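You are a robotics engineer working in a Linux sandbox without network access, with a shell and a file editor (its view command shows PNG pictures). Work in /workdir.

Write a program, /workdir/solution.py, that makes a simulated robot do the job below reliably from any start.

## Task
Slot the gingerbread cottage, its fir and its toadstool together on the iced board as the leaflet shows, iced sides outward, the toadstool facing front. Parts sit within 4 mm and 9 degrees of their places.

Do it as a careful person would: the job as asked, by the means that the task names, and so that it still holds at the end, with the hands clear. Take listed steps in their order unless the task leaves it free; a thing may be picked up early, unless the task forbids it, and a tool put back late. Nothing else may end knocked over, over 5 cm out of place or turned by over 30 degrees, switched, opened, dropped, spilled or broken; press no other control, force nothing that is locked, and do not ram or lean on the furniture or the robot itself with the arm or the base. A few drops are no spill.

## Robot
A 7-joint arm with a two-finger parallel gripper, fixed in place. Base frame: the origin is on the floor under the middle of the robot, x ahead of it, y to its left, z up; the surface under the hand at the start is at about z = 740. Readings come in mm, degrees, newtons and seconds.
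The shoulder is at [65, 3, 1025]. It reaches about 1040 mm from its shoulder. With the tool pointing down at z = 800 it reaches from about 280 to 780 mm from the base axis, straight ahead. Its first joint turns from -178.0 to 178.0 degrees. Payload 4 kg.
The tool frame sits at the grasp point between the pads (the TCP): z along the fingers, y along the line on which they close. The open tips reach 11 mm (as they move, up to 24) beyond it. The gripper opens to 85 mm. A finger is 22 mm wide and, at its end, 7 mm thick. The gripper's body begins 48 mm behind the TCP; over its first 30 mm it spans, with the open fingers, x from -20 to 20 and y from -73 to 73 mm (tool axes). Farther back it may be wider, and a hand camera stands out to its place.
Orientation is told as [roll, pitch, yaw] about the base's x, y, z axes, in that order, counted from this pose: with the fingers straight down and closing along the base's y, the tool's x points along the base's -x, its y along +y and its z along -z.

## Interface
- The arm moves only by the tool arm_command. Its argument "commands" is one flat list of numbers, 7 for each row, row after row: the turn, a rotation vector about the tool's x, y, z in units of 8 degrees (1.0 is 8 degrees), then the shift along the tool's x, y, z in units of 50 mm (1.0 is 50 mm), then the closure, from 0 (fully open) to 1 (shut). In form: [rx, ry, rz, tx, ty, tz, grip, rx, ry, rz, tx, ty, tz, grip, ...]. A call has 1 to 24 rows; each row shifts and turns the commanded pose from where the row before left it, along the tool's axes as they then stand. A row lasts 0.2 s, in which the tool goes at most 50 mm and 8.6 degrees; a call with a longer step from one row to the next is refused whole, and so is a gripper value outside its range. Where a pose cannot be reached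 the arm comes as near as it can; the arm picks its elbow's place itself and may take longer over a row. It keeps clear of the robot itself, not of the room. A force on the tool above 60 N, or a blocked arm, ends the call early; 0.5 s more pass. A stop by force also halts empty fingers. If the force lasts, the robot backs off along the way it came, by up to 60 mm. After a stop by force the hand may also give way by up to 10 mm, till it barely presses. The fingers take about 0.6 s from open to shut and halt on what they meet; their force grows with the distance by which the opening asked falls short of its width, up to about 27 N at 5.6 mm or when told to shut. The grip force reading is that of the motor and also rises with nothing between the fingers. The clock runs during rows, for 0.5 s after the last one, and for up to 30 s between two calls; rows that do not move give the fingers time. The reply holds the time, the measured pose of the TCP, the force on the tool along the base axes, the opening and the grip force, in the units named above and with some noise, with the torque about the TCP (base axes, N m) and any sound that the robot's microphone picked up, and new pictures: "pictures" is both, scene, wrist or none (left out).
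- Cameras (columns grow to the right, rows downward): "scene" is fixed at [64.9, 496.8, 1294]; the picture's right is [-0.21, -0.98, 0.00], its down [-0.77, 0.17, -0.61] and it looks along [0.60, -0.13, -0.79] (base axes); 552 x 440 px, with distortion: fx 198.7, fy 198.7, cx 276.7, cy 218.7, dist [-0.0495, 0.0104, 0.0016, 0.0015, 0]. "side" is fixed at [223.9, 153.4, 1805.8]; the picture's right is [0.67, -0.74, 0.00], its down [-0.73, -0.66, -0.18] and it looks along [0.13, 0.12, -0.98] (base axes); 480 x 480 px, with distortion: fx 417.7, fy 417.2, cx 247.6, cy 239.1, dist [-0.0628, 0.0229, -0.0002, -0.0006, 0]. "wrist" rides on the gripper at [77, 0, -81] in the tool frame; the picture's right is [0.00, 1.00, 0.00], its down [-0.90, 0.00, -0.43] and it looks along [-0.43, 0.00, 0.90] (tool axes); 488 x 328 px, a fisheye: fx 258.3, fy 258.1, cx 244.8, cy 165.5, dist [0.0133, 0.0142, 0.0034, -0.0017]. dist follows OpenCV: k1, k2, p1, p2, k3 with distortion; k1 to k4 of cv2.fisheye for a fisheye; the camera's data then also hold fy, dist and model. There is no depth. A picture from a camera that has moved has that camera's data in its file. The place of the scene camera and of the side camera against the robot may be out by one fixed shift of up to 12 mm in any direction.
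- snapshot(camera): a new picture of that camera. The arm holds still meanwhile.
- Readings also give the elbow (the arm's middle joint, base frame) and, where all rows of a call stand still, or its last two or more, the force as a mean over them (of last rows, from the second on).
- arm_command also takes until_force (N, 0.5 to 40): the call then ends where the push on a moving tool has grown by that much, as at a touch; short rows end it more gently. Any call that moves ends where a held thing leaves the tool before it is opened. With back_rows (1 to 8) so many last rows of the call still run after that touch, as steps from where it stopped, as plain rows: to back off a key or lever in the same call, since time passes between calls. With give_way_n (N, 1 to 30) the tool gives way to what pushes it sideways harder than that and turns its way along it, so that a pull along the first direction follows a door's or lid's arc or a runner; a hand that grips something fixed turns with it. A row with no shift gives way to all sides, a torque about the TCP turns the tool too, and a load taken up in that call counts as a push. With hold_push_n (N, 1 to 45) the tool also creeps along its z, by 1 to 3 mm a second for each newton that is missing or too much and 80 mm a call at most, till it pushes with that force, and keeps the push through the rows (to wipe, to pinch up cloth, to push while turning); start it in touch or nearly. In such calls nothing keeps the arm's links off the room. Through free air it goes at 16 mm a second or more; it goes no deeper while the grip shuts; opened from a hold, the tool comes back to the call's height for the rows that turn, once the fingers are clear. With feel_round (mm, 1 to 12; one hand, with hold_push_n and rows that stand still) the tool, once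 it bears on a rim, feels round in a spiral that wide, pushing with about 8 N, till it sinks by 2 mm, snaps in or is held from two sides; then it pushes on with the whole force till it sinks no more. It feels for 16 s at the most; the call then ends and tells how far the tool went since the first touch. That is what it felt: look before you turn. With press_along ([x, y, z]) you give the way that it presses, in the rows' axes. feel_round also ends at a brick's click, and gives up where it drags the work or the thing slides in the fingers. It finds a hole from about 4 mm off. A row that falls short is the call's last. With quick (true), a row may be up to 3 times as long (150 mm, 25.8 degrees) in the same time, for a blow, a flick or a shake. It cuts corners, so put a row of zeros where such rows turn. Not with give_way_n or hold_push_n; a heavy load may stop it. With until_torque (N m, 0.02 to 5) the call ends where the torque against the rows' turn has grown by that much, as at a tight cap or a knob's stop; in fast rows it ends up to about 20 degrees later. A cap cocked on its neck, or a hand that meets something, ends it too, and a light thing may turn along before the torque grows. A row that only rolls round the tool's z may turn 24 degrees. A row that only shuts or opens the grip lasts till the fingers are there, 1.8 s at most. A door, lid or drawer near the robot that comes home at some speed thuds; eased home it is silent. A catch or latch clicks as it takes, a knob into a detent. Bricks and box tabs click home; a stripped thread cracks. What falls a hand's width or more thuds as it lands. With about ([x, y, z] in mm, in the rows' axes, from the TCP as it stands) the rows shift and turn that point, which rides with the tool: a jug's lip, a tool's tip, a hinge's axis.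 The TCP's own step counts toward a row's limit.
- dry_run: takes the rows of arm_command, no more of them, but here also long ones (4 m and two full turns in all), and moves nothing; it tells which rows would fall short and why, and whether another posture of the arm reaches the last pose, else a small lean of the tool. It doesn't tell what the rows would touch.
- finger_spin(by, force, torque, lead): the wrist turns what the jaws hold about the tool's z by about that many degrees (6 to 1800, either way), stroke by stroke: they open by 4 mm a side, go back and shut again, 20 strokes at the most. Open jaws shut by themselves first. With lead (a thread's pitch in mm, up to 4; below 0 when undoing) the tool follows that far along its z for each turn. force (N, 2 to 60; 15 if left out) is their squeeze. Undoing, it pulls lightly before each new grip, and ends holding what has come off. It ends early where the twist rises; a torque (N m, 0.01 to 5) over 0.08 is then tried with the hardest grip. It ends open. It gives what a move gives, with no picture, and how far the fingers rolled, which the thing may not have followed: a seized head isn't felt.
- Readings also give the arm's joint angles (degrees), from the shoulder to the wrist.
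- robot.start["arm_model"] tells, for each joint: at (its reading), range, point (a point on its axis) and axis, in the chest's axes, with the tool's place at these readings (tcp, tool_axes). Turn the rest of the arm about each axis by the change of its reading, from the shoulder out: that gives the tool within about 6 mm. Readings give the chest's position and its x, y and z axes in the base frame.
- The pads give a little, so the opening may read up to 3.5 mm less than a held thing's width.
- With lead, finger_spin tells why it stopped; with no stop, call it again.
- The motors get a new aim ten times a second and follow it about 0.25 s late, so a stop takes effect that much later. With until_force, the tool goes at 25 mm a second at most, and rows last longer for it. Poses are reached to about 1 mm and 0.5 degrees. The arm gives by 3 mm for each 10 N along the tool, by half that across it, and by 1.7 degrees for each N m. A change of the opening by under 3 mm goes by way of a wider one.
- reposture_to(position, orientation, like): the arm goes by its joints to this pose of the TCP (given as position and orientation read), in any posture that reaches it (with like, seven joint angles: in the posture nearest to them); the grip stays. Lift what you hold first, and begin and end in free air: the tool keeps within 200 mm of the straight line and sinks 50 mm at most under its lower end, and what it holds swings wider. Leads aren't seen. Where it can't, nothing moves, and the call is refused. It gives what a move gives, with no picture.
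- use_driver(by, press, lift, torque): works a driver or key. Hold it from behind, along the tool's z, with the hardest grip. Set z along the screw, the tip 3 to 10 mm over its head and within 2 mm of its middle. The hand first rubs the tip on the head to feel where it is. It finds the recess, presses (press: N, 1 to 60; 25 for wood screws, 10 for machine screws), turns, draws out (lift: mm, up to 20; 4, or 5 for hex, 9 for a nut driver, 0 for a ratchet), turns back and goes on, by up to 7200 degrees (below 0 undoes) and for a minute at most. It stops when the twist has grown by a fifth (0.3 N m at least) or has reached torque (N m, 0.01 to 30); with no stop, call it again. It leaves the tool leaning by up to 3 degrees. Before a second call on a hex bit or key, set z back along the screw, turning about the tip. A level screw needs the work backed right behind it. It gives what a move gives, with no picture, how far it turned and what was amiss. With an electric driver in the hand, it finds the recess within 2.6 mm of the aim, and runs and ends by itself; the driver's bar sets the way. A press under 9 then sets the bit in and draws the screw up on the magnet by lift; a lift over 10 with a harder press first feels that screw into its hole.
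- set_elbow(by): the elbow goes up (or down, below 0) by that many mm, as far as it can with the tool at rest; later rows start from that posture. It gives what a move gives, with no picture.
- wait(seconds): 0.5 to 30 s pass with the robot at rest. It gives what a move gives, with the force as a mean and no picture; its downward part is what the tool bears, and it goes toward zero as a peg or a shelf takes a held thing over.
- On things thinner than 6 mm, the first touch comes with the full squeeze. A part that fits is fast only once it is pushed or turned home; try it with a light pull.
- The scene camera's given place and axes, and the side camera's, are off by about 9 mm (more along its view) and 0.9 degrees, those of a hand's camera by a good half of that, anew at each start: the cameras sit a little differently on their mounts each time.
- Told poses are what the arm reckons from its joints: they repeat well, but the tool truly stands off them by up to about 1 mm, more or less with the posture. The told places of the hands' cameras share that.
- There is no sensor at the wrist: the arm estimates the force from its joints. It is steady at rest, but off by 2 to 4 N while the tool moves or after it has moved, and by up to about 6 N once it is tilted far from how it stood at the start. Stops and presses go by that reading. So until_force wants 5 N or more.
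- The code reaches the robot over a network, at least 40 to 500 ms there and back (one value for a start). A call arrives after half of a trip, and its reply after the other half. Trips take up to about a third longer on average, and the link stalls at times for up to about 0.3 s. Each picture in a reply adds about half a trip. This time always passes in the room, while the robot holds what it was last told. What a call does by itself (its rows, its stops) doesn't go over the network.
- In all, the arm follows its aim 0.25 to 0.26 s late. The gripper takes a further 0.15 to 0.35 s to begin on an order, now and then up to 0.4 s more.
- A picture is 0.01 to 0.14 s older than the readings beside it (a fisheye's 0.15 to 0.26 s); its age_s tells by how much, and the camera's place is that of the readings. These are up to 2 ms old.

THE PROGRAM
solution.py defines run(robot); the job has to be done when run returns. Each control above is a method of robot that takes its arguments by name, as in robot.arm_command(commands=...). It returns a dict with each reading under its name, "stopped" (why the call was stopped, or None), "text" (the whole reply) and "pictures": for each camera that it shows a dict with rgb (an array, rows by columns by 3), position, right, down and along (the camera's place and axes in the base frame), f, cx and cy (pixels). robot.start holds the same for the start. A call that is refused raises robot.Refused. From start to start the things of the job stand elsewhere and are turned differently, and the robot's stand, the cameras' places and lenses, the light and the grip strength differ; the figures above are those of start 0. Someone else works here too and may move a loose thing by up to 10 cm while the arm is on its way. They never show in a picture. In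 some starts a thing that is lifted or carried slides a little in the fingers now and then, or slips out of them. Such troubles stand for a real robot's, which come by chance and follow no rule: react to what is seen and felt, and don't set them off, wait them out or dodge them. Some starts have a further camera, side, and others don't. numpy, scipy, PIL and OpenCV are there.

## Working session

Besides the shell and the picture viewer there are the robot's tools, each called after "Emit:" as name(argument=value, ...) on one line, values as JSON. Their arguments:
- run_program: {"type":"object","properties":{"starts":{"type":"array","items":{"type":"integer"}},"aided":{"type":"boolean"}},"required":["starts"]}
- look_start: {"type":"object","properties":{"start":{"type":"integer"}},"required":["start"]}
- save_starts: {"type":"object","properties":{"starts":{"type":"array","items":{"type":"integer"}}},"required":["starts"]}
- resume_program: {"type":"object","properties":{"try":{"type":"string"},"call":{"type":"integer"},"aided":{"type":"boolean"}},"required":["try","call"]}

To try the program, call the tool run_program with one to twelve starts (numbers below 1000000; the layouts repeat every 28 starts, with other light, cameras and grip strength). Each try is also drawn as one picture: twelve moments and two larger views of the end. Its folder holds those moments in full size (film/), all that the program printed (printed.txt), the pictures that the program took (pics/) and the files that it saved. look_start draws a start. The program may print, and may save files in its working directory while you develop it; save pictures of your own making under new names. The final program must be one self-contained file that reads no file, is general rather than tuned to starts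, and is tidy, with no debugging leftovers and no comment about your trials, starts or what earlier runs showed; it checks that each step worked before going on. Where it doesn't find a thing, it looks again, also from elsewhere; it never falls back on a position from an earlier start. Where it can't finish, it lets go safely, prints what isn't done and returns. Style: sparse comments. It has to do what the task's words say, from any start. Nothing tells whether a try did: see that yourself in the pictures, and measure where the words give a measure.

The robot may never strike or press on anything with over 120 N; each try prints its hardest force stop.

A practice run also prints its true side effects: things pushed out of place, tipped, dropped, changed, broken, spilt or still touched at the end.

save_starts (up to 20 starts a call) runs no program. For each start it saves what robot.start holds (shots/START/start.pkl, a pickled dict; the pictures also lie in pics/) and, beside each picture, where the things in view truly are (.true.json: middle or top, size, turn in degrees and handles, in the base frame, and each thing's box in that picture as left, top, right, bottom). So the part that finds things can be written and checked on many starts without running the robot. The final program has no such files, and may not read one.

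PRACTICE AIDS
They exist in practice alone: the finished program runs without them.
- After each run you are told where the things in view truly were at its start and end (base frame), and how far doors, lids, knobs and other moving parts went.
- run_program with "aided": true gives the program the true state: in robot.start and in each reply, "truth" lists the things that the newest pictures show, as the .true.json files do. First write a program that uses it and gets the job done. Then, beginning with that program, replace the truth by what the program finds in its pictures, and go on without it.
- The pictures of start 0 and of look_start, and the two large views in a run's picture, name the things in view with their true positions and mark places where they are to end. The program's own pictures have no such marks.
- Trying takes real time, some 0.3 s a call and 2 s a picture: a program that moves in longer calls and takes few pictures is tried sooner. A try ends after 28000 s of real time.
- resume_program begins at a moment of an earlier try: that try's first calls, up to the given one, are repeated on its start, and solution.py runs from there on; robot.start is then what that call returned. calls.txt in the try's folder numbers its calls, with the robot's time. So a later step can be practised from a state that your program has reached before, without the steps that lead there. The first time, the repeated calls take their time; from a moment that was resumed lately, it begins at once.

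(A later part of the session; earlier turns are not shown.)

```bash
cd /workdir && cat src/p3*.py src/p4*.py
```

```text
# ---------------------------------------------------------------- shapes

def mirrored(half):
    half = np.array(half, float)
    return np.vstack([half, half[::-1][half[::-1, 0] > 0] * [-1, 1]])


def rectangle(length, width, x=0.0, y=0.0):
    return mirrored([(length / 2, -width / 2), (length / 2, width / 2)]) + [x, y]


class Plate:
    """An anticlockwise outline in x and y, drawn out along z. Its iced side is +z."""

    def __init__(self, name, outline, z=(-3.5, 3.5), holes=(), colour="baked"):
        self.name, self.outline, self.holes, self.colour = name, outline, holes, colour
        self.low, self.high = np.r_[outline.min(0), z[0]], np.r_[outline.max(0), z[1]]
        self.middle = (self.low + self.high) / 2
        solid = np.zeros((4 * np.ptp(outline, axis=0)[::-1]).astype(int) + 161, np.uint8)
        cv2.fillPoly(solid, [np.round(4 * (p - self.low[:2]) + 80).astype(np.int32) for p in (outline, *holes)], 1)
        self.field = (ndimage.distance_transform_edt(1 - solid) - ndimage.distance_transform_edt(solid)) / 4
        self.samples = self.sample_edges(max(2.0, norm(self.high - self.low) / 60))

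    def sample_edges(self, spacing):
        """Per point: place, direction, and normal and extent of both faces that meet there."""
        rows, depth = [], self.high[2] - self.low[2]
        for polygon in (self.outline, *(hole[::-1] for hole in self.holes)):
            corners = np.c_[polygon, np.zeros(len(polygon))]
            for before, a, b in zip(np.roll(corners, 1, 0), corners, np.roll(corners, -1, 0)):
                out, out_before = unit(np.cross(b - a, UP)), unit(np.cross(a - before, UP))
                count = max(1, round(norm(b - a) / spacing))
                for t, (z, side) in itertools.product((np.arange(count) + 0.5) / count,
                                                      ((self.high[2], 1), (self.low[2], -1))):
                    rows.append((a + t * (b - a) + z * UP, unit(b - a), out, side * UP, -side * depth * UP, -25 * out))
                for t in np.linspace(0.25, 0.75, max(4, round(depth / spacing / 2))):
                    rows.append((a + (self.low[2] + t * depth) * UP, UP, out, out_before, b - a, before - a))
        return np.array(rows).transpose(1, 0, 2)

    def edges(self, eye):
        """Points, directions and outward signs of the edges that stand out as seen from the eye."""
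        points, along, first, second, first_extent, second_extent = self.samples
        sight = eye - points
        across = unit(np.cross(along, sight))
        faces = [(normal * sight).sum(1) > 0 for normal in (first, second)]
        extents = [(extent * across).sum(1) / norm(sight, axis=1) for extent in (first_extent, second_extent)]
        outline = faces[0] ^ faces[1]
        crease = faces[0] & faces[1] & (np.minimum(*np.abs(extents)) > 0.011) & ((first * second).sum(1) < 0.95)
        keep, outward = outline | crease, -np.sign(extents[0] + extents[1]) * outline
        if self.colour == "white":
            keep, outward = second[:, 2] > 0.5, -np.sign(extents[1])
        return points[keep], along[keep], outward[keep]

    def flat_distance(self, points):
        """Distance outside the outline, negative within it."""
        index = np.round(4 * (points[..., :2] - self.low[:2]) + 80).astype(int)
        inner = np.clip(index, 0, np.array(self.field.shape[::-1]) - 1)
        return self.field[inner[..., 1], inner[..., 0]] + norm(index - inner, axis=-1) / 4

    def distance(self, points):
        gaps = np.stack([self.flat_distance(points), abs(points[..., 2] - self.middle[2]) - self.high[2] + self.middle[2]])
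        return np.minimum(gaps.max(0), 0) + norm(np.maximum(gaps, 0), axis=0)

    def hides(self, points, eye):
        ray = unit(eye - points) + 1e-9
        ends = (np.stack([self.low + 0.3, self.high - 0.3])[:, None] - points) / ray
        enter, leave = np.maximum(ends.min(0).max(1), 0.5), ends.max(0).min(1)
        hit = enter < leave
        depths = np.linspace(enter[hit], leave[hit], 24)
        hit[hit] = (self.flat_distance(points[hit] + depths[..., None] * ray[hit]) < -0.55).any(0)
        return hit


class Roll(Plate):
    """A cylinder along x."""

    def edges(self, eye):
        half, radius = self.high[:2]
        axis = np.array([1.0, 0, 0])
        facing = unit(eye * [0, 1, 1])
        side = np.cross(axis, facing)
        rows = [(x * axis + s * radius * side, axis, s) for x in np.linspace(3 - half, half - 3, 24) for s in (-1, 1)]
        rims = [(s, facing) for s in (-1, 1)] + [(s, -facing) for s in (-1, 1) if s * eye[0] > half]
        for (s, rim), a in itertools.product(rims, np.linspace(-0.7, 0.7, 10)):
            point = s * half * axis + radius * (np.cos(a) * rim + np.sin(a) * side)
            along = np.cos(a) * side - np.sin(a) * rim
            rows.append((point, along, np.sign(s * np.cross(along, eye - point)[0])))
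        return [np.array(column) for column in zip(*rows)]

    def distance(self, points):
        return np.maximum(abs(points[..., 0]) - self.high[0], norm(points[..., 1:], axis=-1) - self.high[1])

    flat_distance = distance


class Panel(Plate):
    """A plate with a gumdrop on the middle of its iced side."""
    GUMDROP = np.array([0, 0, 11.5])

    def distance(self, points):
        return np.minimum(super().distance(points), norm(points - self.GUMDROP, axis=-1) - 8)


def rack(name, width):
    slots = [(x + dx, y) for x in (75, 25) for dx, y in ((4.1, 20), (4.1, 10), (-4.1, 10), (-4.1, 20))]
    return Plate(name, mirrored([(93, 0), (93, 20), *slots]), (-width / 2, width / 2), colour="wood")


WALL = Plate("wall", mirrored([(60, 0), (60, 57.5), (56, 70), (45.3, 70), (44.4, 67), (44.4, 39.3), (35.6, 39.3),
                               (35.6, 67), (34.7, 70)]))
GABLE = Plate("gable", mirrored([(35.6, 0), (35.6, 32), (44.4, 32), (44.4, 0), (57.5, 0), (57.5, 30), (62.7, 39.6),
                                 (72.2, 50.5), (67.1, 54), (60.8, 47.9), (0, 99)]))
SHORT_FIR = Plate("short fir", mirrored([(13, 0), (13, 22.4), (34, 22.4), (16, 47), (27.4, 46.4), (11.4, 74),
                                         (5.2, 74), (4.4, 70), (4.4, 43)]), (-3.9, 3.9), colour="fir")
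POINTED_FIR = Plate("pointed fir", mirrored([(4.4, 36), (4.4, 0), (13, 0), (13, 12.2), (34, 12.2), (16, 37), (27.5, 36.5),
                                             (10.6, 59.3), (20.4, 58.6), (2, 90)]), (-3.9, 3.9), colour="fir")
TOADSTOOL = Plate("toadstool", mirrored([(13, 0), (13, 34.7), *[(26 * np.cos(a), 34.7 + 23.5 * np.sin(a))
                                                                for a in np.radians(np.arange(0, 90, 12))]]))
ROOF = Panel("roof panel", rectangle(78, 124))
WAFER = Roll("wafer roll", rectangle(120, 12), (-6, 6), colour="wafer")
BOARD = Plate("board", rectangle(260, 170), (-16, 0), colour="white",
              holes=[rectangle(8.2, 122, -85, 0), rectangle(8.2, 122, -5, 0),
                     rectangle(28, 8.2, 85, 35), rectangle(28, 8.2, 85, -50)])
LEAFLET = Plate("leaflet", rectangle(420, 297, 0, 148.5), (-2, 0), colour="paper")
LONG_RACK, SHORT_RACK = rack("long rack", 100), rack("short rack", 70)

TABLE = 740.0
RACK_SLOTS = [frame(x, 10, pitch=-90) for x in (-75, -25, 25, 75)]
RACKED = {LONG_RACK: (WALL, WALL, GABLE, GABLE), SHORT_RACK: (None, TOADSTOOL, SHORT_FIR, POINTED_FIR)}


class Thing:
    """A shape at a pose. Its base is the rack or the board that it stands in, if any."""

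    def __init__(self, shape, pose, base=None):
        self.shape, self.pose, self.base = shape, pose, base

    @property
    def middle(self):
        return apply(self.pose, self.shape.middle)

    @property
    def points(self):
        return apply(self.pose, self.shape.samples[0])

    def hides(self, points, eye):
        back = inv(self.pose)
        return self.shape.hides(apply(back, points), apply(back, eye))

    def distance(self, points):
        return self.shape.distance(apply(inv(self.pose), points))


# ---------------------------------------------------------------- pictures

CAMERA = frame(77, 0, -81, pitch=-25.6)
PICTURE = CAMERA @ frame(yaw=90)


def fingertip(opening):
    """How far the tips reach beyond the grasp point."""
    return np.sqrt(57.15 ** 2 - (opening / 2 - 4.9) ** 2) - 32.7


def finger_blocks(opening):
    """Corners of convex blocks round the fingers and their links, in the tool frame."""
    y, z = opening / 2, fingertip(opening)
    blocks = [[(11, y, z), (11, y + 7, z), (11, y, z - 38), (11, y + 9, z - 38)],
              [(8, y + 7, z - 1), (9, y + 13, z - 4), (9, y + 15, z - 38), (9, y + 7, z - 38)],
              [(14, y + 2, z - 38), (14, y + 15, z - 34), (15, y + 31, z - 45), (15, y + 33, z - 56), (14, y + 2, z - 56)],
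              [(19, y + 1, z - 43), (19, y + 8, z - 38), (19, y + 15, z - 43), (19, 21, -75), (19, 5, -75)],
              [(12, y + 20, z - 50), (12, y + 33, z - 50), (12, 68, -70), (12, 68, -90), (12, 5, -90)],
              [(25, 0, -66), (25, 40, -66), (38, 40, -95), (38, 0, -95)]]
    return [np.array([(sx * bx, sy * by, bz) for bx, by, bz in block for sx in (-1, 1)])
            for block in blocks for sy in (-1, 1)]


def sample(image, pixels, border=0.0, how=cv2.INTER_LINEAR):
    flat = pixels.reshape(-1, 2).astype(np.float32)
    padded = np.zeros((len(flat) // 1024 + 1, 1024, 2), np.float32)
    padded.reshape(-1, 2)[:len(flat)] = flat
    values = cv2.remap(image, padded, None, how, borderValue=border)
    return values.reshape(-1, *image.shape[2:])[:len(flat)].reshape(*pixels.shape[:-1], *image.shape[2:])


class View:
    """A picture of the wrist camera. All views share `mount`, which corrects its told place, and the colour `cast`."""

    def __init__(self, picture, tool, opening, mount, cast):
        self.rgb, self.tool, self.opening, self.mount, self.cast = picture["rgb"], tool, opening, mount, cast
        self.labels = None
        self.focal = np.array([picture["f"], picture["fy"]])
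        self.centre = np.array([picture["cx"], picture["cy"]])
        self.lens = np.r_[picture["dist"][::-1], 1]
        self.mask_fingers()

    @property
    def pose(self):
        return self.tool @ PICTURE @ from_twist(self.mount)

    def mask_fingers(self):
        hidden = np.zeros(self.rgb.shape[:2], np.uint8)
        for block in finger_blocks(self.opening):
            pixels = self.project(apply(self.tool, np.linspace(block[:, None], block, 4).reshape(-1, 3)))
            cv2.fillConvexPoly(hidden, cv2.convexHull(np.round(pixels).astype(np.int32)), 1)
        margin = 7 if self.mount.any() else 31
        self.clear = 1 - cv2.dilate(hidden, np.ones((margin, margin), np.uint8))
        self.clear[:2] = self.clear[-2:] = self.clear[:, :2] = self.clear[:, -2:] = 0

    def project(self, points):
        local = apply(inv(self.pose), points)
        radius = norm(local[..., :2], axis=-1) + 1e-9
        theta = np.arctan2(radius, local[..., 2])
        scale = theta * np.polyval(self.lens, np.minimum(theta, 1.4) ** 2) / radius
        return local[..., :2] * scale[..., None] * self.focal + self.centre

    def shows(self, pixels):
        return sample(self.clear, pixels, how=cv2.INTER_NEAREST) > 0


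# ---------------------------------------------------------------- fitting edges

class Edges:
    """A thing's visible edges in one view, with the picture's contrast across them."""
    STEP = 0.5

    def __init__(self, thing, view, others, reach):
        self.view, eye = view, view.pose[:3, 3]
        local, along, outward = thing.shape.edges(apply(inv(thing.pose), eye))
        points = apply(thing.pose, local)
        pixels = view.project(points)
        tangent = view.project(apply(thing.pose, local + 0.5 * along)) - pixels
        keep = view.shows(pixels) & (norm(tangent, axis=1) * norm(points - eye, axis=1) > 0.04 * view.focal[0])
        for other in [thing] + [o for o in others if o is not thing]:
            keep[keep] = ~other.hides(points[keep], eye)
        self.local, self.pixels, self.outward, tangent = local[keep], pixels[keep], outward[keep], unit(tangent[keep])
        self.normal = tangent[:, ::-1] * [-1, 1]
        count = int(reach / self.STEP) + 3
        self.offsets = self.STEP * np.arange(-count, count + 1)
        line = self.pixels[:, None] + self.offsets[:, None] * self.normal[:, None]
        image = view.rgb.astype(np.float32)
        colours = sum(sample(image, line + t * tangent[:, None], how=cv2.INTER_CUBIC) for t in (-1, 0, 1)) / 3
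        # Blur shifts an edge toward its dark side unless the light is counted linearly.
        level = colours.mean(1, keepdims=True) + 10
        light = level * (np.maximum(colours + 10, 0) / level) ** 2.2 / 2.2
        slope = ndimage.gaussian_filter1d(light, 1.0, axis=1, order=1, mode="nearest") / self.STEP
        if thing.shape.colour == "white":
            self.contrast = np.maximum(-slope[..., 2] * self.outward[:, None], 0)
        else:
            self.contrast = np.sqrt(slope.mean(2) ** 2 + 3 * slope.var(2))
        self.contrast *= view.shows(line)

    def shift(self, pose):
        """How far the edges lie across themselves, in pixels, with the thing at this pose."""
        return ((self.view.project(apply(pose, self.local)) - self.pixels) * self.normal).sum(1)

    def peaks(self, expected, spread):
        """Offset and weight of the likeliest edge of the picture near each expected offset."""
        left, mid, right = self.contrast[:, :-2], self.contrast[:, 1:-1], self.contrast[:, 2:]
        near = np.exp(-0.5 * ((self.offsets[1:-1] - expected[:, None]) / spread) ** 2)
        merit = (mid >= left) * (mid > right) * (left * right > 0) * mid * near
        pick = np.arange(len(merit)), merit.argmax(1)
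        left, mid, right = left[pick], mid[pick], right[pick]
        offset = np.clip((right - left) / (4 * mid - 2 * left - 2 * right + 1e-6), -0.5, 0.5)
        return self.offsets[1:-1][pick[1]] + self.STEP * offset, (merit[pick] > 0.5) * mid ** 2 / (mid ** 2 + 36)


def moved(pose, twist, pivot):
    return pose @ pivot @ from_twist(twist) @ inv(pivot)


def snap_to_edges(thing, views, others, spread, pivot):
    """Of many twists within the spread, the one that gives most contrast along the thing's edges."""
    size = norm(thing.shape.high - thing.shape.low) / 2
    nearest = min(norm(thing.middle - view.pose[:3, 3]) for view in views)
    reach = min(45, (norm(spread[:3]) + np.radians(norm(spread[3:])) * size) * views[0].focal[0] / nearest)
    edges = [Edges(thing, view, others, reach) for view in views]
    rates = np.vstack([np.stack([e.shift(moved(thing.pose, 0.1 * d, pivot)) * 10 for d in np.diag(spread)], 1)
                       for e in edges]) / Edges.STEP
    if len(rates) < 8:
        return np.zeros(6)
    skip = len(rates) // 500 + 1
    rates, contrast = rates[::skip], np.vstack([e.contrast for e in edges])[::skip]
    contrast = contrast / (contrast + 12)
    contrast -= ndimage.gaussian_filter1d(contrast, 8, axis=1)
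    rows, centre = np.arange(len(rates)), contrast.shape[1] // 2
    random = np.random.default_rng(0)
    trials = np.vstack([np.zeros(6), random.uniform(-1, 1, (3000, 6))])
    for blur, jitter in ((2.5, 0.12), (1.5, 0.05), (0.7, 0.02), (0.3, 0)):
        index = np.clip(np.round(trials @ rates.T).astype(int) + centre, 0, 2 * centre)
        merit = ndimage.gaussian_filter1d(contrast, blur, axis=1)[rows, index].mean(1)
        best = trials[np.argsort(0.004 * (trials ** 2) @ (spread > 0) - merit)[:20]]
        trials = np.vstack([best, np.repeat(best, 30, 0) + random.normal(0, jitter, (600, 6))])
    return best[0] * spread


def refine(thing, views, others, spread, pivot, twist):
    """Draws the thing's edges, from this twist on, onto the nearest ones of the pictures. Gives match and pose."""
    start, guess = thing.pose, Thing(thing.shape, moved(thing.pose, twist, pivot))
    edges = [e for e in (Edges(guess, view, others, 6) for view in views) if len(e.local)]
    if sum(len(e.local) for e in edges) < 12:
        return 0.0, start
    scale = np.r_[spread, 0.15]
    state = np.r_[twist, 0] / np.maximum(scale, 1e-6)

    def shifts(x):
        pose = moved(start, (x * scale)[:6], pivot)
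        return [e.shift(pose) + x[6] * scale[6] * e.outward for e in edges]

    for tolerance in (2.0, 1.5, 1.0, 0.7, 0.5, 0.5):
        expected = shifts(state)
        found, weight = np.hstack([e.peaks(s, tolerance + 0.5) for e, s in zip(edges, expected)])
        expected = np.concatenate(expected)
        rates = np.stack([np.concatenate(shifts(state + 0.01 * d)) - expected for d in np.eye(7)], 1) * 100
        miss = found - expected
        pull = rates.T * weight / (1 + (miss / tolerance) ** 2) ** 2
        state = state + np.linalg.solve(pull @ rates + np.eye(7), pull @ miss - state)
    return float(np.mean((abs(miss) < 0.9) * np.minimum(1, 2 * weight))), moved(start, (state * scale)[:6], pivot)


def fit(thing, views, others, spread, pivot=None):
    """Moves the thing onto its edges in the views, by a twist of about `spread` round the pivot.

    Returns the match: the share of its visible edges that the pictures bear out.
    """
    others = [other for other in others if other is not thing]
    problem = thing, views, others, np.array(spread, float), np.eye(4) if pivot is None else pivot
    near, far = refine(*problem, np.zeros(6)), refine(*problem, snap_to_edges(*problem))
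    match, thing.pose = near if near[0] > far[0] + 0.03 else far
    return match


def calibrate(board, views, others, mount):
    """Finds the camera's true mounting, and the board's pose, from the board's edges. False if they disagree."""
    start = board.pose
    state = np.r_[mount, np.zeros(5)]
    scale = np.array([5, 5, 5, 0.6, 0.6, 0.6, 10, 10, 3, 5, 0.2])

    def put(x):
        mount[:] = x[:6]
        board.pose = start @ frame(*x[6:9], yaw=x[9])

    marks = []
    for view in views:
        single = Thing(BOARD, start)
        if fit(single, [view], others, [16, 16, 10, 0.7, 0.7, 4]) > 0.5:
            edges = Edges(single, view, others, 3)
            marks.append((edges, *edges.peaks(np.zeros(len(edges.local)), 1.0)))

    def misses(x):
        put(x)
        return np.concatenate([(e.shift(board.pose) + x[10] * e.outward - found) * weight
                               for e, found, weight in marks] + [0.3 * x / scale])

    if len(marks) < 4:
        return False
    state = least_squares(misses, state, loss="soft_l1", f_scale=0.3, x_scale=scale).x
    print('calibrate', len(marks), state, np.mean(abs(misses(state)) < 0.6))  # DEV
    return np.mean(abs(misses(state)) < 0.6) > 0.82
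```

```bash
cd /workdir && cat src/p5*.py src/p6*.py
```

```text
# ---------------------------------------------------------------- finding by colour

# Logarithms of red over green and of green over blue, counted from the table's.
TINTS = {"table": (0.0, 0.0), "white": (0.09, -0.08), "floor": (0.21, 0.02), "wood": (0.21, 0.15),
         "baked": (0.42, 0.23), "red": (0.78, -0.02), "green": (-0.12, 0.34)}
WARM = ("wood", "baked", "red", "green")
GROUND = ("table", "white")
CELL = 3.0


def tint(rgb):
    level = np.log(cv2.GaussianBlur(rgb.astype(np.float32), (0, 0), 0.8) + 4)
    return level[..., :2] - level[..., 1:]


def table_tint(views):
    tints = np.vstack([tint(view.rgb)[view.clear > 0][::7] for view in views])
    green = tints[:, 1] - tints[:, 0]
    mode = np.median(tints[green > np.percentile(green, 88)], 0)
    for _ in range(8):
        mode = tints[norm(tints - mode, axis=1) < 0.05].mean(0)
    return mode


def colour_mask(view, colours):
    if view.labels is None:
        view.labels = norm((tint(view.rgb) - view.cast)[:, :, None] - list(TINTS.values()), axis=3).argmin(2)
    return np.isin(list(TINTS), colours).astype(np.float32)[view.labels]


def colour_votes(views, points, colours, others=()):
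    """In how many views each point has one of the colours, and in how many it shows."""
    votes, seen = np.zeros((2, *points.shape[:-1]), np.float32)
    for view in views:
        pixels = view.project(points)
        shown = view.shows(pixels)
        for other in others:
            shown &= ~other.hides(points, view.pose[:3, 3])
        votes += shown * sample(colour_mask(view, colours), pixels)
        seen += shown
    return votes, seen


def grid(span, z, cell=CELL):
    ticks = cell * np.arange(-int(span / cell), int(span / cell) + 1)
    return np.dstack([*np.meshgrid(ticks, ticks), np.full((len(ticks),) * 2, z)])


def section(things, z, inner, outer):
    """The points at this height that lie between two distances from the things."""
    points = grid(260, z, CELL / 2).reshape(-1, 3)
    distance = np.min([thing.distance(points) for thing in things], 0)
    return points[(inner < distance) & (distance < outer)]


def search(views, layers, centre, span, count=6):
    """The level poses round the centre at which layers of points (points, colours, weight) match best."""
    layers = [(points, colours, weight / sum(layer[2] for layer in layers)) for points, colours, weight in layers]
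    maps = []
    for points, colours, _ in layers:
        votes, seen = colour_votes(views, grid(span + 140, points[0, 2]) + [*centre[:2], 0], colours)
        share = (votes + 0.04) / (seen + 0.1)
        # Tall things hide the ground beside them from some of the views.
        maps.append(np.maximum(share, np.minimum(votes, 0.5 + share / 2)) if colours is GROUND else share)
    scores = []
    for yaw in range(0, 360, 5):
        score = 0
        for (points, _, weight), colour_map in zip(layers, maps):
            cells = np.round(apply(frame(yaw=yaw), points)[:, :2] / CELL).astype(int)
            half = abs(cells).max()
            kernel = np.zeros((2 * half + 1,) * 2, np.float32)
            np.add.at(kernel, tuple(cells.T[::-1] + half), weight / len(cells))
            score = score + cv2.filter2D(colour_map, -1, kernel, borderType=cv2.BORDER_CONSTANT)
        scores.append(score)
    places = grid(span + 140, 0)
    best, yaws, found = np.max(scores, 0) * (norm(places, axis=2) < span), 5 * np.argmax(scores, 0), []
    for _ in range(count):
        index = np.unravel_index(best.argmax(), best.shape)
        found.append((best[index], frame(*places[index][:2] + centre[:2], yaw=yaws[index])))
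        best[norm(places - places[index], axis=2) < 30] = 0
    return found


def signature(things):
    """The layers of colour by which a thing, with what stands on it, is known from above."""
    shape, z = things[0].shape, things[0].middle[2]
    if shape is LEAFLET:
        return [(section(things, TABLE + 15, -9, 3), "white", 1), (section(things, TABLE + 70, -9, 3), "white", 0.5),
                (np.array([(x, -12, TABLE) for x in range(-210, 211, 3)]), "table", 1),
                (np.array([(x, y, TABLE + 20) for x in (-222, 222) for y in range(26)]), "table", 1)]
    top = UP * (0.3 if shape is WAFER else 1) * (things[0].points[:, 2].max() - z)
    inside = section(things[:1], z, -99, -1.5) + top
    ring = section(things[:1], z, *((5, 15) if shape is BOARD else (3, 9))) + top
    layers = [(inside, {BOARD: "white", WAFER: "wood"}.get(shape, WARM), 1),
              (ring, "table" if shape is BOARD else GROUND, 1)]
    if shape is ROOF:
        layers.append((grid(4, z + 13, 1).reshape(-1, 3), "red", 0.5))
    if shape is SHORT_RACK:
        layers.append((inside, ("wood", "green"), 0.5))
    if len(things) > 1:
        layers.append((section(things[1:], z + 45, -99, 0), ("baked", "red", "green"), len(things) / 4))
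    return [layer for layer in layers if len(layer[0])]


class Stray:
    """Matches a part, lying in any way, to the biscuit colours that the other things do not account for."""

    def __init__(self, shape, views, others):
        self.shape, self.views, self.others, self.maps = shape, views, others, []
        self.random = np.random.default_rng(0)
        for view in views:
            stray = colour_mask(view, WARM)
            for thing in others:
                if thing.shape is not BOARD:
                    cv2.fillConvexPoly(stray, cv2.convexHull(np.round(view.project(thing.points)).astype(np.int32)), 0)
            self.maps.append(cv2.GaussianBlur((stray - colour_mask(view, GROUND)) * view.clear, (0, 0), 1.2))
        centred = [Thing(shape, frame(*-shape.middle))]
        self.probes = np.vstack([self.random.choice(section(centred, 0, *band), count)
                                 for band, count in (((-99, -1), 20), ((-6, -1), 40), ((3, 8), 60))])

    def merit(self, turns, middles):
        points = self.probes @ turns.as_matrix().swapaxes(-1, -2) + middles[..., None, :]
        values = sum(sample(stray, view.project(points)) for view, stray in zip(self.views, self.maps))
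        sunk = np.maximum(TABLE - points[..., :60, 2].min(-1), 0)
        return (values[..., :60].mean(-1) - 0.6 * values[..., 60:].mean(-1)) / (1.6 * len(self.views)) - sunk / 30

    def guesses(self, centre, span, kept=48, brood=16):
        places = np.vstack([grid(span, TABLE + z, 5).reshape(-1, 3) for z in range(4, 125, 8)]) + [*centre[:2], 0]
        votes = np.mean([sample(stray, view.project(places)) for view, stray in zip(self.views, self.maps)], 0)
        odds = np.exp(8.0 * votes.astype(float))
        middles = self.random.choice(places, 6000, p=odds / odds.sum())
        turns = Rotation.from_euler("xyz", self.random.normal(0, [30, 30, 360], (6000, 3)), degrees=True)
        best = np.argsort(-self.merit(turns, middles))[:kept]
        for jitter in np.geomspace(8, 0.7, 22):
            parents = np.repeat(best, brood)
            steps = self.random.normal(0, jitter, (kept * brood, 6)) * (np.arange(kept * brood) % brood > 0)[:, None]
            middles = middles[parents] + steps[:, :3]
            turns = Rotation.from_rotvec(1.3 * steps[:, 3:], degrees=True) * turns[parents]
            merit = self.merit(turns, middles)
            best = merit.reshape(kept, brood).argmax(1) + brood * np.arange(kept)
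        return [from_twist(np.r_[middles[i], turns[i].as_rotvec(degrees=True)]) @ frame(*-self.shape.middle)
                for i in best[np.argsort(-merit[best])[:8]]]

    def locate(self, centre, span, known=()):
        """A list with the best pose round the centre, empty if none is good."""
        best = 0, []
        for pose in [*known, *self.guesses(centre, span)]:
            if self.shape is WAFER:
                pose = pose @ frame(roll=-heading(pose[2, [2, 1]]))
            part = Thing(self.shape, pose)
            for play in (7, 2):
                spread = [play, play, play, play * (self.shape is not WAFER), play, play]
                match = fit(part, self.views, self.others, spread, frame(*self.shape.middle))
            merit = self.merit(Rotation.from_matrix(part.pose[:3, :3]), part.middle)
            print('   find stray', part.middle, round(angle(part.pose[:3, 2 * (self.shape is not WAFER)], UP)), round(match, 2), round(merit, 2))  # DEV
            if match > 0.55 and match + merit > max(0.85, best[0]):
                best = match + merit, [part.pose]
        return best[1]


# ---------------------------------------------------------------- the scene

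SURE = 0.56


@functools.lru_cache
def hand_spheres(opening):
    """Centres in the tool frame and radii of spheres that cover the fingers, the hand and its camera."""
    fingers = np.vstack([np.linspace(block[:, None], block, 7).reshape(-1, 3) for block in finger_blocks(opening)])
    fingers = fingers[np.unique(np.round(fingers / 7), axis=0, return_index=True)[1]]
    fingers = np.vstack([fingers, *finger_blocks(opening)])
    body = [(82, 0, -92, 33), (50, 0, -120, 33), (55, 25, -160, 22), (55, -25, -160, 22)]
    body += [(0, 0, z, 48) for z in range(-130, -330, -30)]
    spheres = np.vstack([np.c_[fingers, np.zeros(len(fingers))], body])
    return spheres[:, :3], spheres[:, 3]


def level_fit(thing, views, others, shift, turn, lift=0.3, tilt=0.2):
    """Fits a thing that can shift along the table and turn about the vertical."""
    pivot = inv(thing.pose) @ frame(*thing.pose[:3, 3])
    return fit(thing, views, others, [shift, shift, lift, tilt, tilt, turn], pivot)


class Scene:
    """Knows where things are, keeps that up to date by looking, and moves the hand among them."""

    def __init__(self, arm):
        self.arm = arm
        self.mount, self.cast = np.zeros(6), np.zeros(2)
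        self.things, self.overview = [], []
        self.board = self.held = self.grip = None

    def on(self, base):
        return [thing for thing in self.things if thing.base is base]

    def clearance(self, tool, opening, things=None):
        """The least gap between the hand, with what it holds, and the things."""
        points, radii = hand_spheres(round(opening))
        if self.held:
            load = apply(inv(self.grip), self.held.shape.samples[0])
            points, radii = np.vstack([points, load]), np.r_[radii, np.zeros(len(load))]
        points = apply(tool, points)
        gap = min(40, (points[:, 2] - radii).min() - TABLE + 8)
        for thing in self.things if things is None else things:
            near = norm(points - thing.middle, axis=1) - radii < gap + norm(thing.shape.high - thing.shape.middle)
            if near.any() and thing is not self.held:
                margin = 15 if thing.shape is LEAFLET else 0
                gap = min(gap, (thing.distance(points[near]) - radii[near]).min() - margin)
        return gap

    def approach(self, goal, tries=3):
        """Takes the lowest way to the goal that keeps clear of everything. False if the arm falls short."""
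        arm, goal = self.arm, self.arm.within_reach(goal)
        needed = min(20, *(self.clearance(pose, arm.opening) - 2 for pose in (arm.aim, goal)))
        best = -np.inf, None
        for height in (0, 160, 220, 280, 340, 400):
            route = arm.route(goal, TABLE + height)
            halves = [a @ from_twist(to_twist(inv(a) @ b) / 2) for a, b in zip([arm.aim] + route, route)]
            gap = min(self.clearance(pose, arm.opening) for pose in route + halves)
            if gap > best[0] + 1:
                best = gap, route
            if gap >= needed:
                break
        if best[0] < needed: print('      tight route', best[0], needed)  # DEV
        return arm.move(*best[1], goal, goal) or (tries > 1 and self.approach(goal, tries - 1))

    def go(self, goal):
        if not self.approach(goal):
            raise Trouble("the arm does not reach that far")

    def look(self):
        picture = self.arm.robot.snapshot(camera="wrist")["pictures"]["wrist"]
        if self.held:
            self.held.pose = self.arm.pose @ inv(self.grip)
        _dev_look(self)  # DEV
        return View(picture, self.arm.pose, self.arm.width, self.mount, self.cast)

    def look_from(self, pose):
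        self.approach(pose)
        return self.look()

    def look_at(self, target, yaws, elevation, distance):
        """A view of the target, from as near to one of these sides as the arm comfortably gets."""
        options = []
        for yaw, aside, slope, farther in itertools.product(yaws, range(-180, 180, 15), range(45, 100, 8), (0, 40, 90)):
            tool = (frame(*target, yaw=yaw + aside) @ DOWN @ frame(pitch=slope - 90)
                    @ frame(z=-distance - farther) @ inv(CAMERA))
            options.append(((aside / 40) ** 2 + ((slope - elevation) / 15) ** 2 + farther / 40, tool))
        best = np.inf, None
        for cost, tool in sorted(options, key=lambda option: option[0]):
            if cost < best[0]:
                near = self.arm.within_reach(tool)
                cost += self.arm.strain(near) + (norm(near - tool) / 40) ** 2
                cost += abs(self.arm.polar(near)[3] - self.arm.polar(self.arm.aim)[3]) / 400
            if cost < best[0]:
                cost += 3 * max(0, 30 - self.clearance(near, self.arm.opening))
            if cost < best[0]:
                best = cost, near
        return self.look_from(best[1])

    def look_round(self, target, distance=330, elevation=72):
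        bearing = heading(target - self.arm.shoulder)
        return [self.look_at(target, [bearing + yaw], elevation, distance) for yaw in (80, 180, 280)]

    def sweep(self, shift=0):
        """Takes a new overview of all of the table that is within reach."""
        self.overview = []
        for radius, twist, bearings in ((560, 90, range(90, -50, -22)), (400, -90, range(-30, 80, 33))):
            for bearing in bearings:
                pose = self.arm.from_polar(bearing + shift, radius, TABLE + 350, twist) @ frame(pitch=12)
                self.overview.append(self.look_from(pose))

    def find(self, views, groups, centre, span, known):
        """The best match in the views for one of the groups of things, which are given round the origin."""
        best = 0, []
        for group in groups:
            shape = group[0].shape
            found = search(views, signature(group), centre, span)
            for (score, place), turn in itertools.product(found, (0, 180) if shape is BOARD or group[1:] else (0,)):
                things = [Thing(t.shape, place @ frame(yaw=turn) @ t.pose) for t in group]
                first, start = things[0], things[0].pose
                core = (first.points + first.middle) / 2
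                if score < found[0][0] - 0.15 or any(np.mean(t.distance(core) < 0) > 0.3 for t in known):
                    continue
                near = sorted(views, key=lambda view: -view.shows(view.project(first.points)).mean()
                              / norm(first.middle - view.pose[:3, 3]))[:3]
                others = known + things
                if self.mount.any():
                    match = level_fit(first, near, others, 14 if shape is LONG_RACK else 8, 5, *((7, 8) if shape is WAFER else (1, 0.5)))
                else:
                    match = level_fit(first, near[:1], others, 20, 5, 18, 0.7)
                print('   find', shape.name, first.middle, round(score, 2), round(match, 2))  # DEV
                if score > 0.5 and (match > 0.45 or shape is LEAFLET) and 2 * score + match > best[0]:
                    best = 2 * score + match, [first.pose] + [first.pose @ inv(start) @ t.pose for t in things[1:]]
        return best[1]

    def find_anywhere(self, groups, known):
        return self.find(self.overview, groups, self.arm.from_polar(30, 120, 0, 0)[:3, 3], 750, known)

    def discover(self, shape):
        """Finds a thing on the table, if need be in a new sweep."""
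        for shift in (0, -11, 6):
            if shift:
                self.sweep(shift)
            poses = self.find_anywhere(resting(shape), self.things)
            if poses:
                self.things.append(Thing(shape, poses[0]))
                return self.things[-1]
        raise Trouble(f"the {shape.name} is nowhere to be seen")

    def survey(self):
        self.arm.straighten(TABLE + 350)
        self.sweep()
        self.cast[:] = table_tint(self.overview)
        self.board = self.discover(BOARD)
        self.things += [Thing(LEAFLET, pose)
                        for pose in self.find(self.overview, resting(LEAFLET), self.board.middle, 400, self.things)]
        self.calibrate()
        racks = [self.discover(shape) for shape in (SHORT_RACK, LONG_RACK)]
        self.discover(ROOF)
        self.discover(ROOF)
        for rack in racks:
            self.take_stock(rack)
        self.discover(WAFER)

    def calibrate(self):
        for attempt in range(3):
            middle = self.board.pose[:3, 3]
            bearing = heading(middle - self.arm.shoulder) + 180 + 10 * attempt
            views = [self.look_at(middle + apply(frame(yaw=bearing + yaw), [0, aside, 0]), [bearing + yaw], slope, distance)
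                     for yaw, slope, distance, aside in ((-100, 61, 210, 70), (-50, 85, 280, -70), (0, 53, 260, 0),
                                                         (50, 85, 210, 70), (100, 61, 280, -70), (90, 69, 190, 0))]
            if calibrate(self.board, views, self.things, self.mount):
                for view in self.overview:
                    view.mask_fingers()
                return
            self.mount[:] = 0
            self.find_again(self.board)
        raise Trouble("the pictures of the board do not agree")

    def take_stock(self, rack):
        """Finds which part stands in which slot of a rack, and which way its icing faces."""
        for attempt in range(3):
            along = heading(rack.pose[:3, 0]) + 15 * attempt
            views = [self.look_at(rack.middle + 30 * UP, [along + yaw, along - yaw], slope, 240)
                     for yaw, slope in ((40, 53), (90, 77), (140, 53))]
            shifted = [Thing(rack.shape, rack.pose @ frame(x)) for x in (0, -50, 50)]
            rack.pose, trials = max(shifted, key=lambda trial: level_fit(trial, views, [], 4, 2)).pose, {}
            for slot, shape in itertools.product(range(4), set(RACKED[rack.shape]) - {None}):
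                part = Thing(shape, rack.pose @ RACK_SLOTS[slot], rack)
                trials[slot, shape] = fit(part, views, [rack], [6, 0.5, 3, 3, 2, 0.3]), part
            order = max(itertools.permutations(RACKED[rack.shape]),
                        key=lambda shapes: sum(trials[key][0] for key in enumerate(shapes) if key[1]))
            parts = [trials[key][1] for key in enumerate(order) if key[1]]
            matches = [fit(part, views, parts + [rack], [3, 0.5, 2, 3, 1, 0.3]) for part in parts]
            print('stock', {(k[0], k[1].name): round(v[0], 2) for k, v in trials.items()}, np.array(matches))  # DEV
            if min(matches) > SURE:
                self.things += parts
                level_fit(rack, views, parts, 3, 2)
                for part in parts:
                    self.face_icing(part, views)
                return
            self.find_again(rack)
        raise Trouble(f"the parts in the {rack.shape.name} cannot be made out")

    def face_icing(self, part, views):
        """Turns the part's frame so that its z points out of the side that shows icing."""
        face = grid(100, 3.6).reshape(-1, 3)
        face = face[part.shape.flat_distance(face) < -4]
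        sides, iced = (part.pose, part.pose @ frame(pitch=180)), []
        for pose in sides:
            facing = [view for view in views if angle(pose[:3, 2], view.pose[:3, 3] - part.middle) < 76]
            plain, seen = colour_votes(facing, apply(pose, face), "baked", self.things)
            iced.append((seen.sum() - plain.sum() + 6) / (seen.sum() + 40))
        print('   icing', part.shape.name, np.array(iced), round(angle(sides[int(np.argmax(iced))][:3, 2], self.arm.shoulder - part.middle)))  # DEV
        part.pose = sides[int(np.argmax(iced))]

    def find_again(self, thing, likely=()):
        """Looks for a thing that has left its place: near it, and then everywhere."""
        members = [thing] + self.on(thing)
        others = [t for t in self.things if t not in members]
        loose = thing.shape not in (BOARD, *RACKED)
        groups = resting(thing.shape)
        if members[1:]:
            groups = [[Thing(t.shape, frame(*-thing.middle[:2]) @ t.pose) for t in members]]
        centre = np.r_[thing.middle[:2], TABLE]
        for near in (True, False):
            if not near:
                self.sweep(self.arm.random.uniform(-11, 6))
                poses = self.find_anywhere(groups, others)
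            elif loose:
                poses = Stray(thing.shape, self.look_round(centre), others).locate(centre, 160, likely)
            else:
                poses = self.find(self.look_round(centre), groups, centre, 160, others)
            if poses:
                for member, pose in zip(members, poses):
                    member.pose = pose
                thing.base = None
                return
        raise Trouble(f"the {thing.shape.name} is nowhere to be seen")

    def free_spots(self, shape):
        """Level poses on the table with the most bare table round the shape."""
        area = section([Thing(shape, frame(z=TABLE))], TABLE, -99, 50)
        found = search(self.overview, [(area, "table", 1)], self.arm.from_polar(30, 380, 0, 0)[:3, 3], 330, 20)
        print('   spots', [(round(float(s), 2), p[:2, 3].round()) for s, p in found[:6]])  # DEV
        return [spot for score, spot in found if score > found[0][0] - 0.03]

    def refit_base(self, base, views, shift=3.0, turn=1.5):
        """Corrects the pose of a rack or the board, and with it what stands in it. False if it is not there."""
        trial = Thing(base.shape, base.pose)
        match = level_fit(trial, views, [t for t in self.things if t is not base], shift, turn, 0.4, 0.15)
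        print('      base', base.shape.name, round(match, 2), to_twist(inv(base.pose) @ trial.pose))  # DEV
        if match > SURE:
            for thing in self.on(base) + [base]:
                thing.pose = trial.pose @ inv(base.pose) @ thing.pose
        return match > SURE

    def refit(self, part, views, play=1.0):
        """Corrects the pose of a part. False if it is not there."""
        trial, others = Thing(part.shape, part.pose), [t for t in self.things if t is not part]
        if part.shape is WAFER and part.base:
            # The bare ridge has much the same edges, so there the colour decides.
            fit(trial, views, others, [20 * play, 0.5, 0.5, 0, 0.4, 0.4])
            votes, seen = colour_votes(views, apply(trial.pose, np.linspace([-55, 0, 0], [55, 0, 0], 40)), "wood")
            match = votes.sum() / (seen.sum() + 1)
        else:
            spread = {ROOF: [4, 4, 1, 1.5, 1.5, 4], WAFER: [5, 5, 3, 0, 4, 4]}.get(part.shape, [3, 1, 2, 4, 2, 1])
            match = fit(trial, views, others, play * np.array(spread))
        print('      refit', part.shape.name, len(views), round(match, 2), to_twist(inv(part.pose) @ trial.pose))  # DEV
        if match > SURE:
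            part.pose = trial.pose
        return match > SURE

    def examine(self, part):
        """Measures the pose of a part from two sides, and follows it if it has moved. Returns the views."""
        for attempt in range(4):
            along = heading(part.pose[:3, 0]) + 10 * attempt
            views = [self.look_at(part.middle, [along + yaw, along + yaw + 180], 61, 190) for yaw in (55, -35)]
            if part.base is None:
                others = [thing for thing in self.things if thing is not part]
                for part.pose in Stray(part.shape, views, others).locate(part.middle, 30, [part.pose]):
                    return views
                self.find_again(part)
            elif not self.refit_base(part.base, views) and not self.refit(part, views):
                self.find_again(part.base)
            elif self.refit(part, views) or self.refit(part, views, 4):
                return views
            else:
                self.find_again(part)
        raise Trouble(f"the {part.shape.name} cannot be made out")


def resting(shape):
    """The ways in which a thing can rest at the origin, each with what stands in it."""
    if shape in RACKED:
        pose = frame(z=TABLE) @ UPRIGHT
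        return [[Thing(shape, pose)] + [Thing(WALL, pose @ slot) for slot in RACK_SLOTS if shape is LONG_RACK]]
    if shape is LEAFLET:
        return [[Thing(shape, frame(z=TABLE, roll=62))]]
    if shape is BOARD:
        return [[Thing(shape, frame(z=TABLE + 16))]]
    return [[Thing(shape, frame(z=level + shape.high[2]) @ frame(*-shape.middle))] for level in (TABLE, TABLE + 16)]
```

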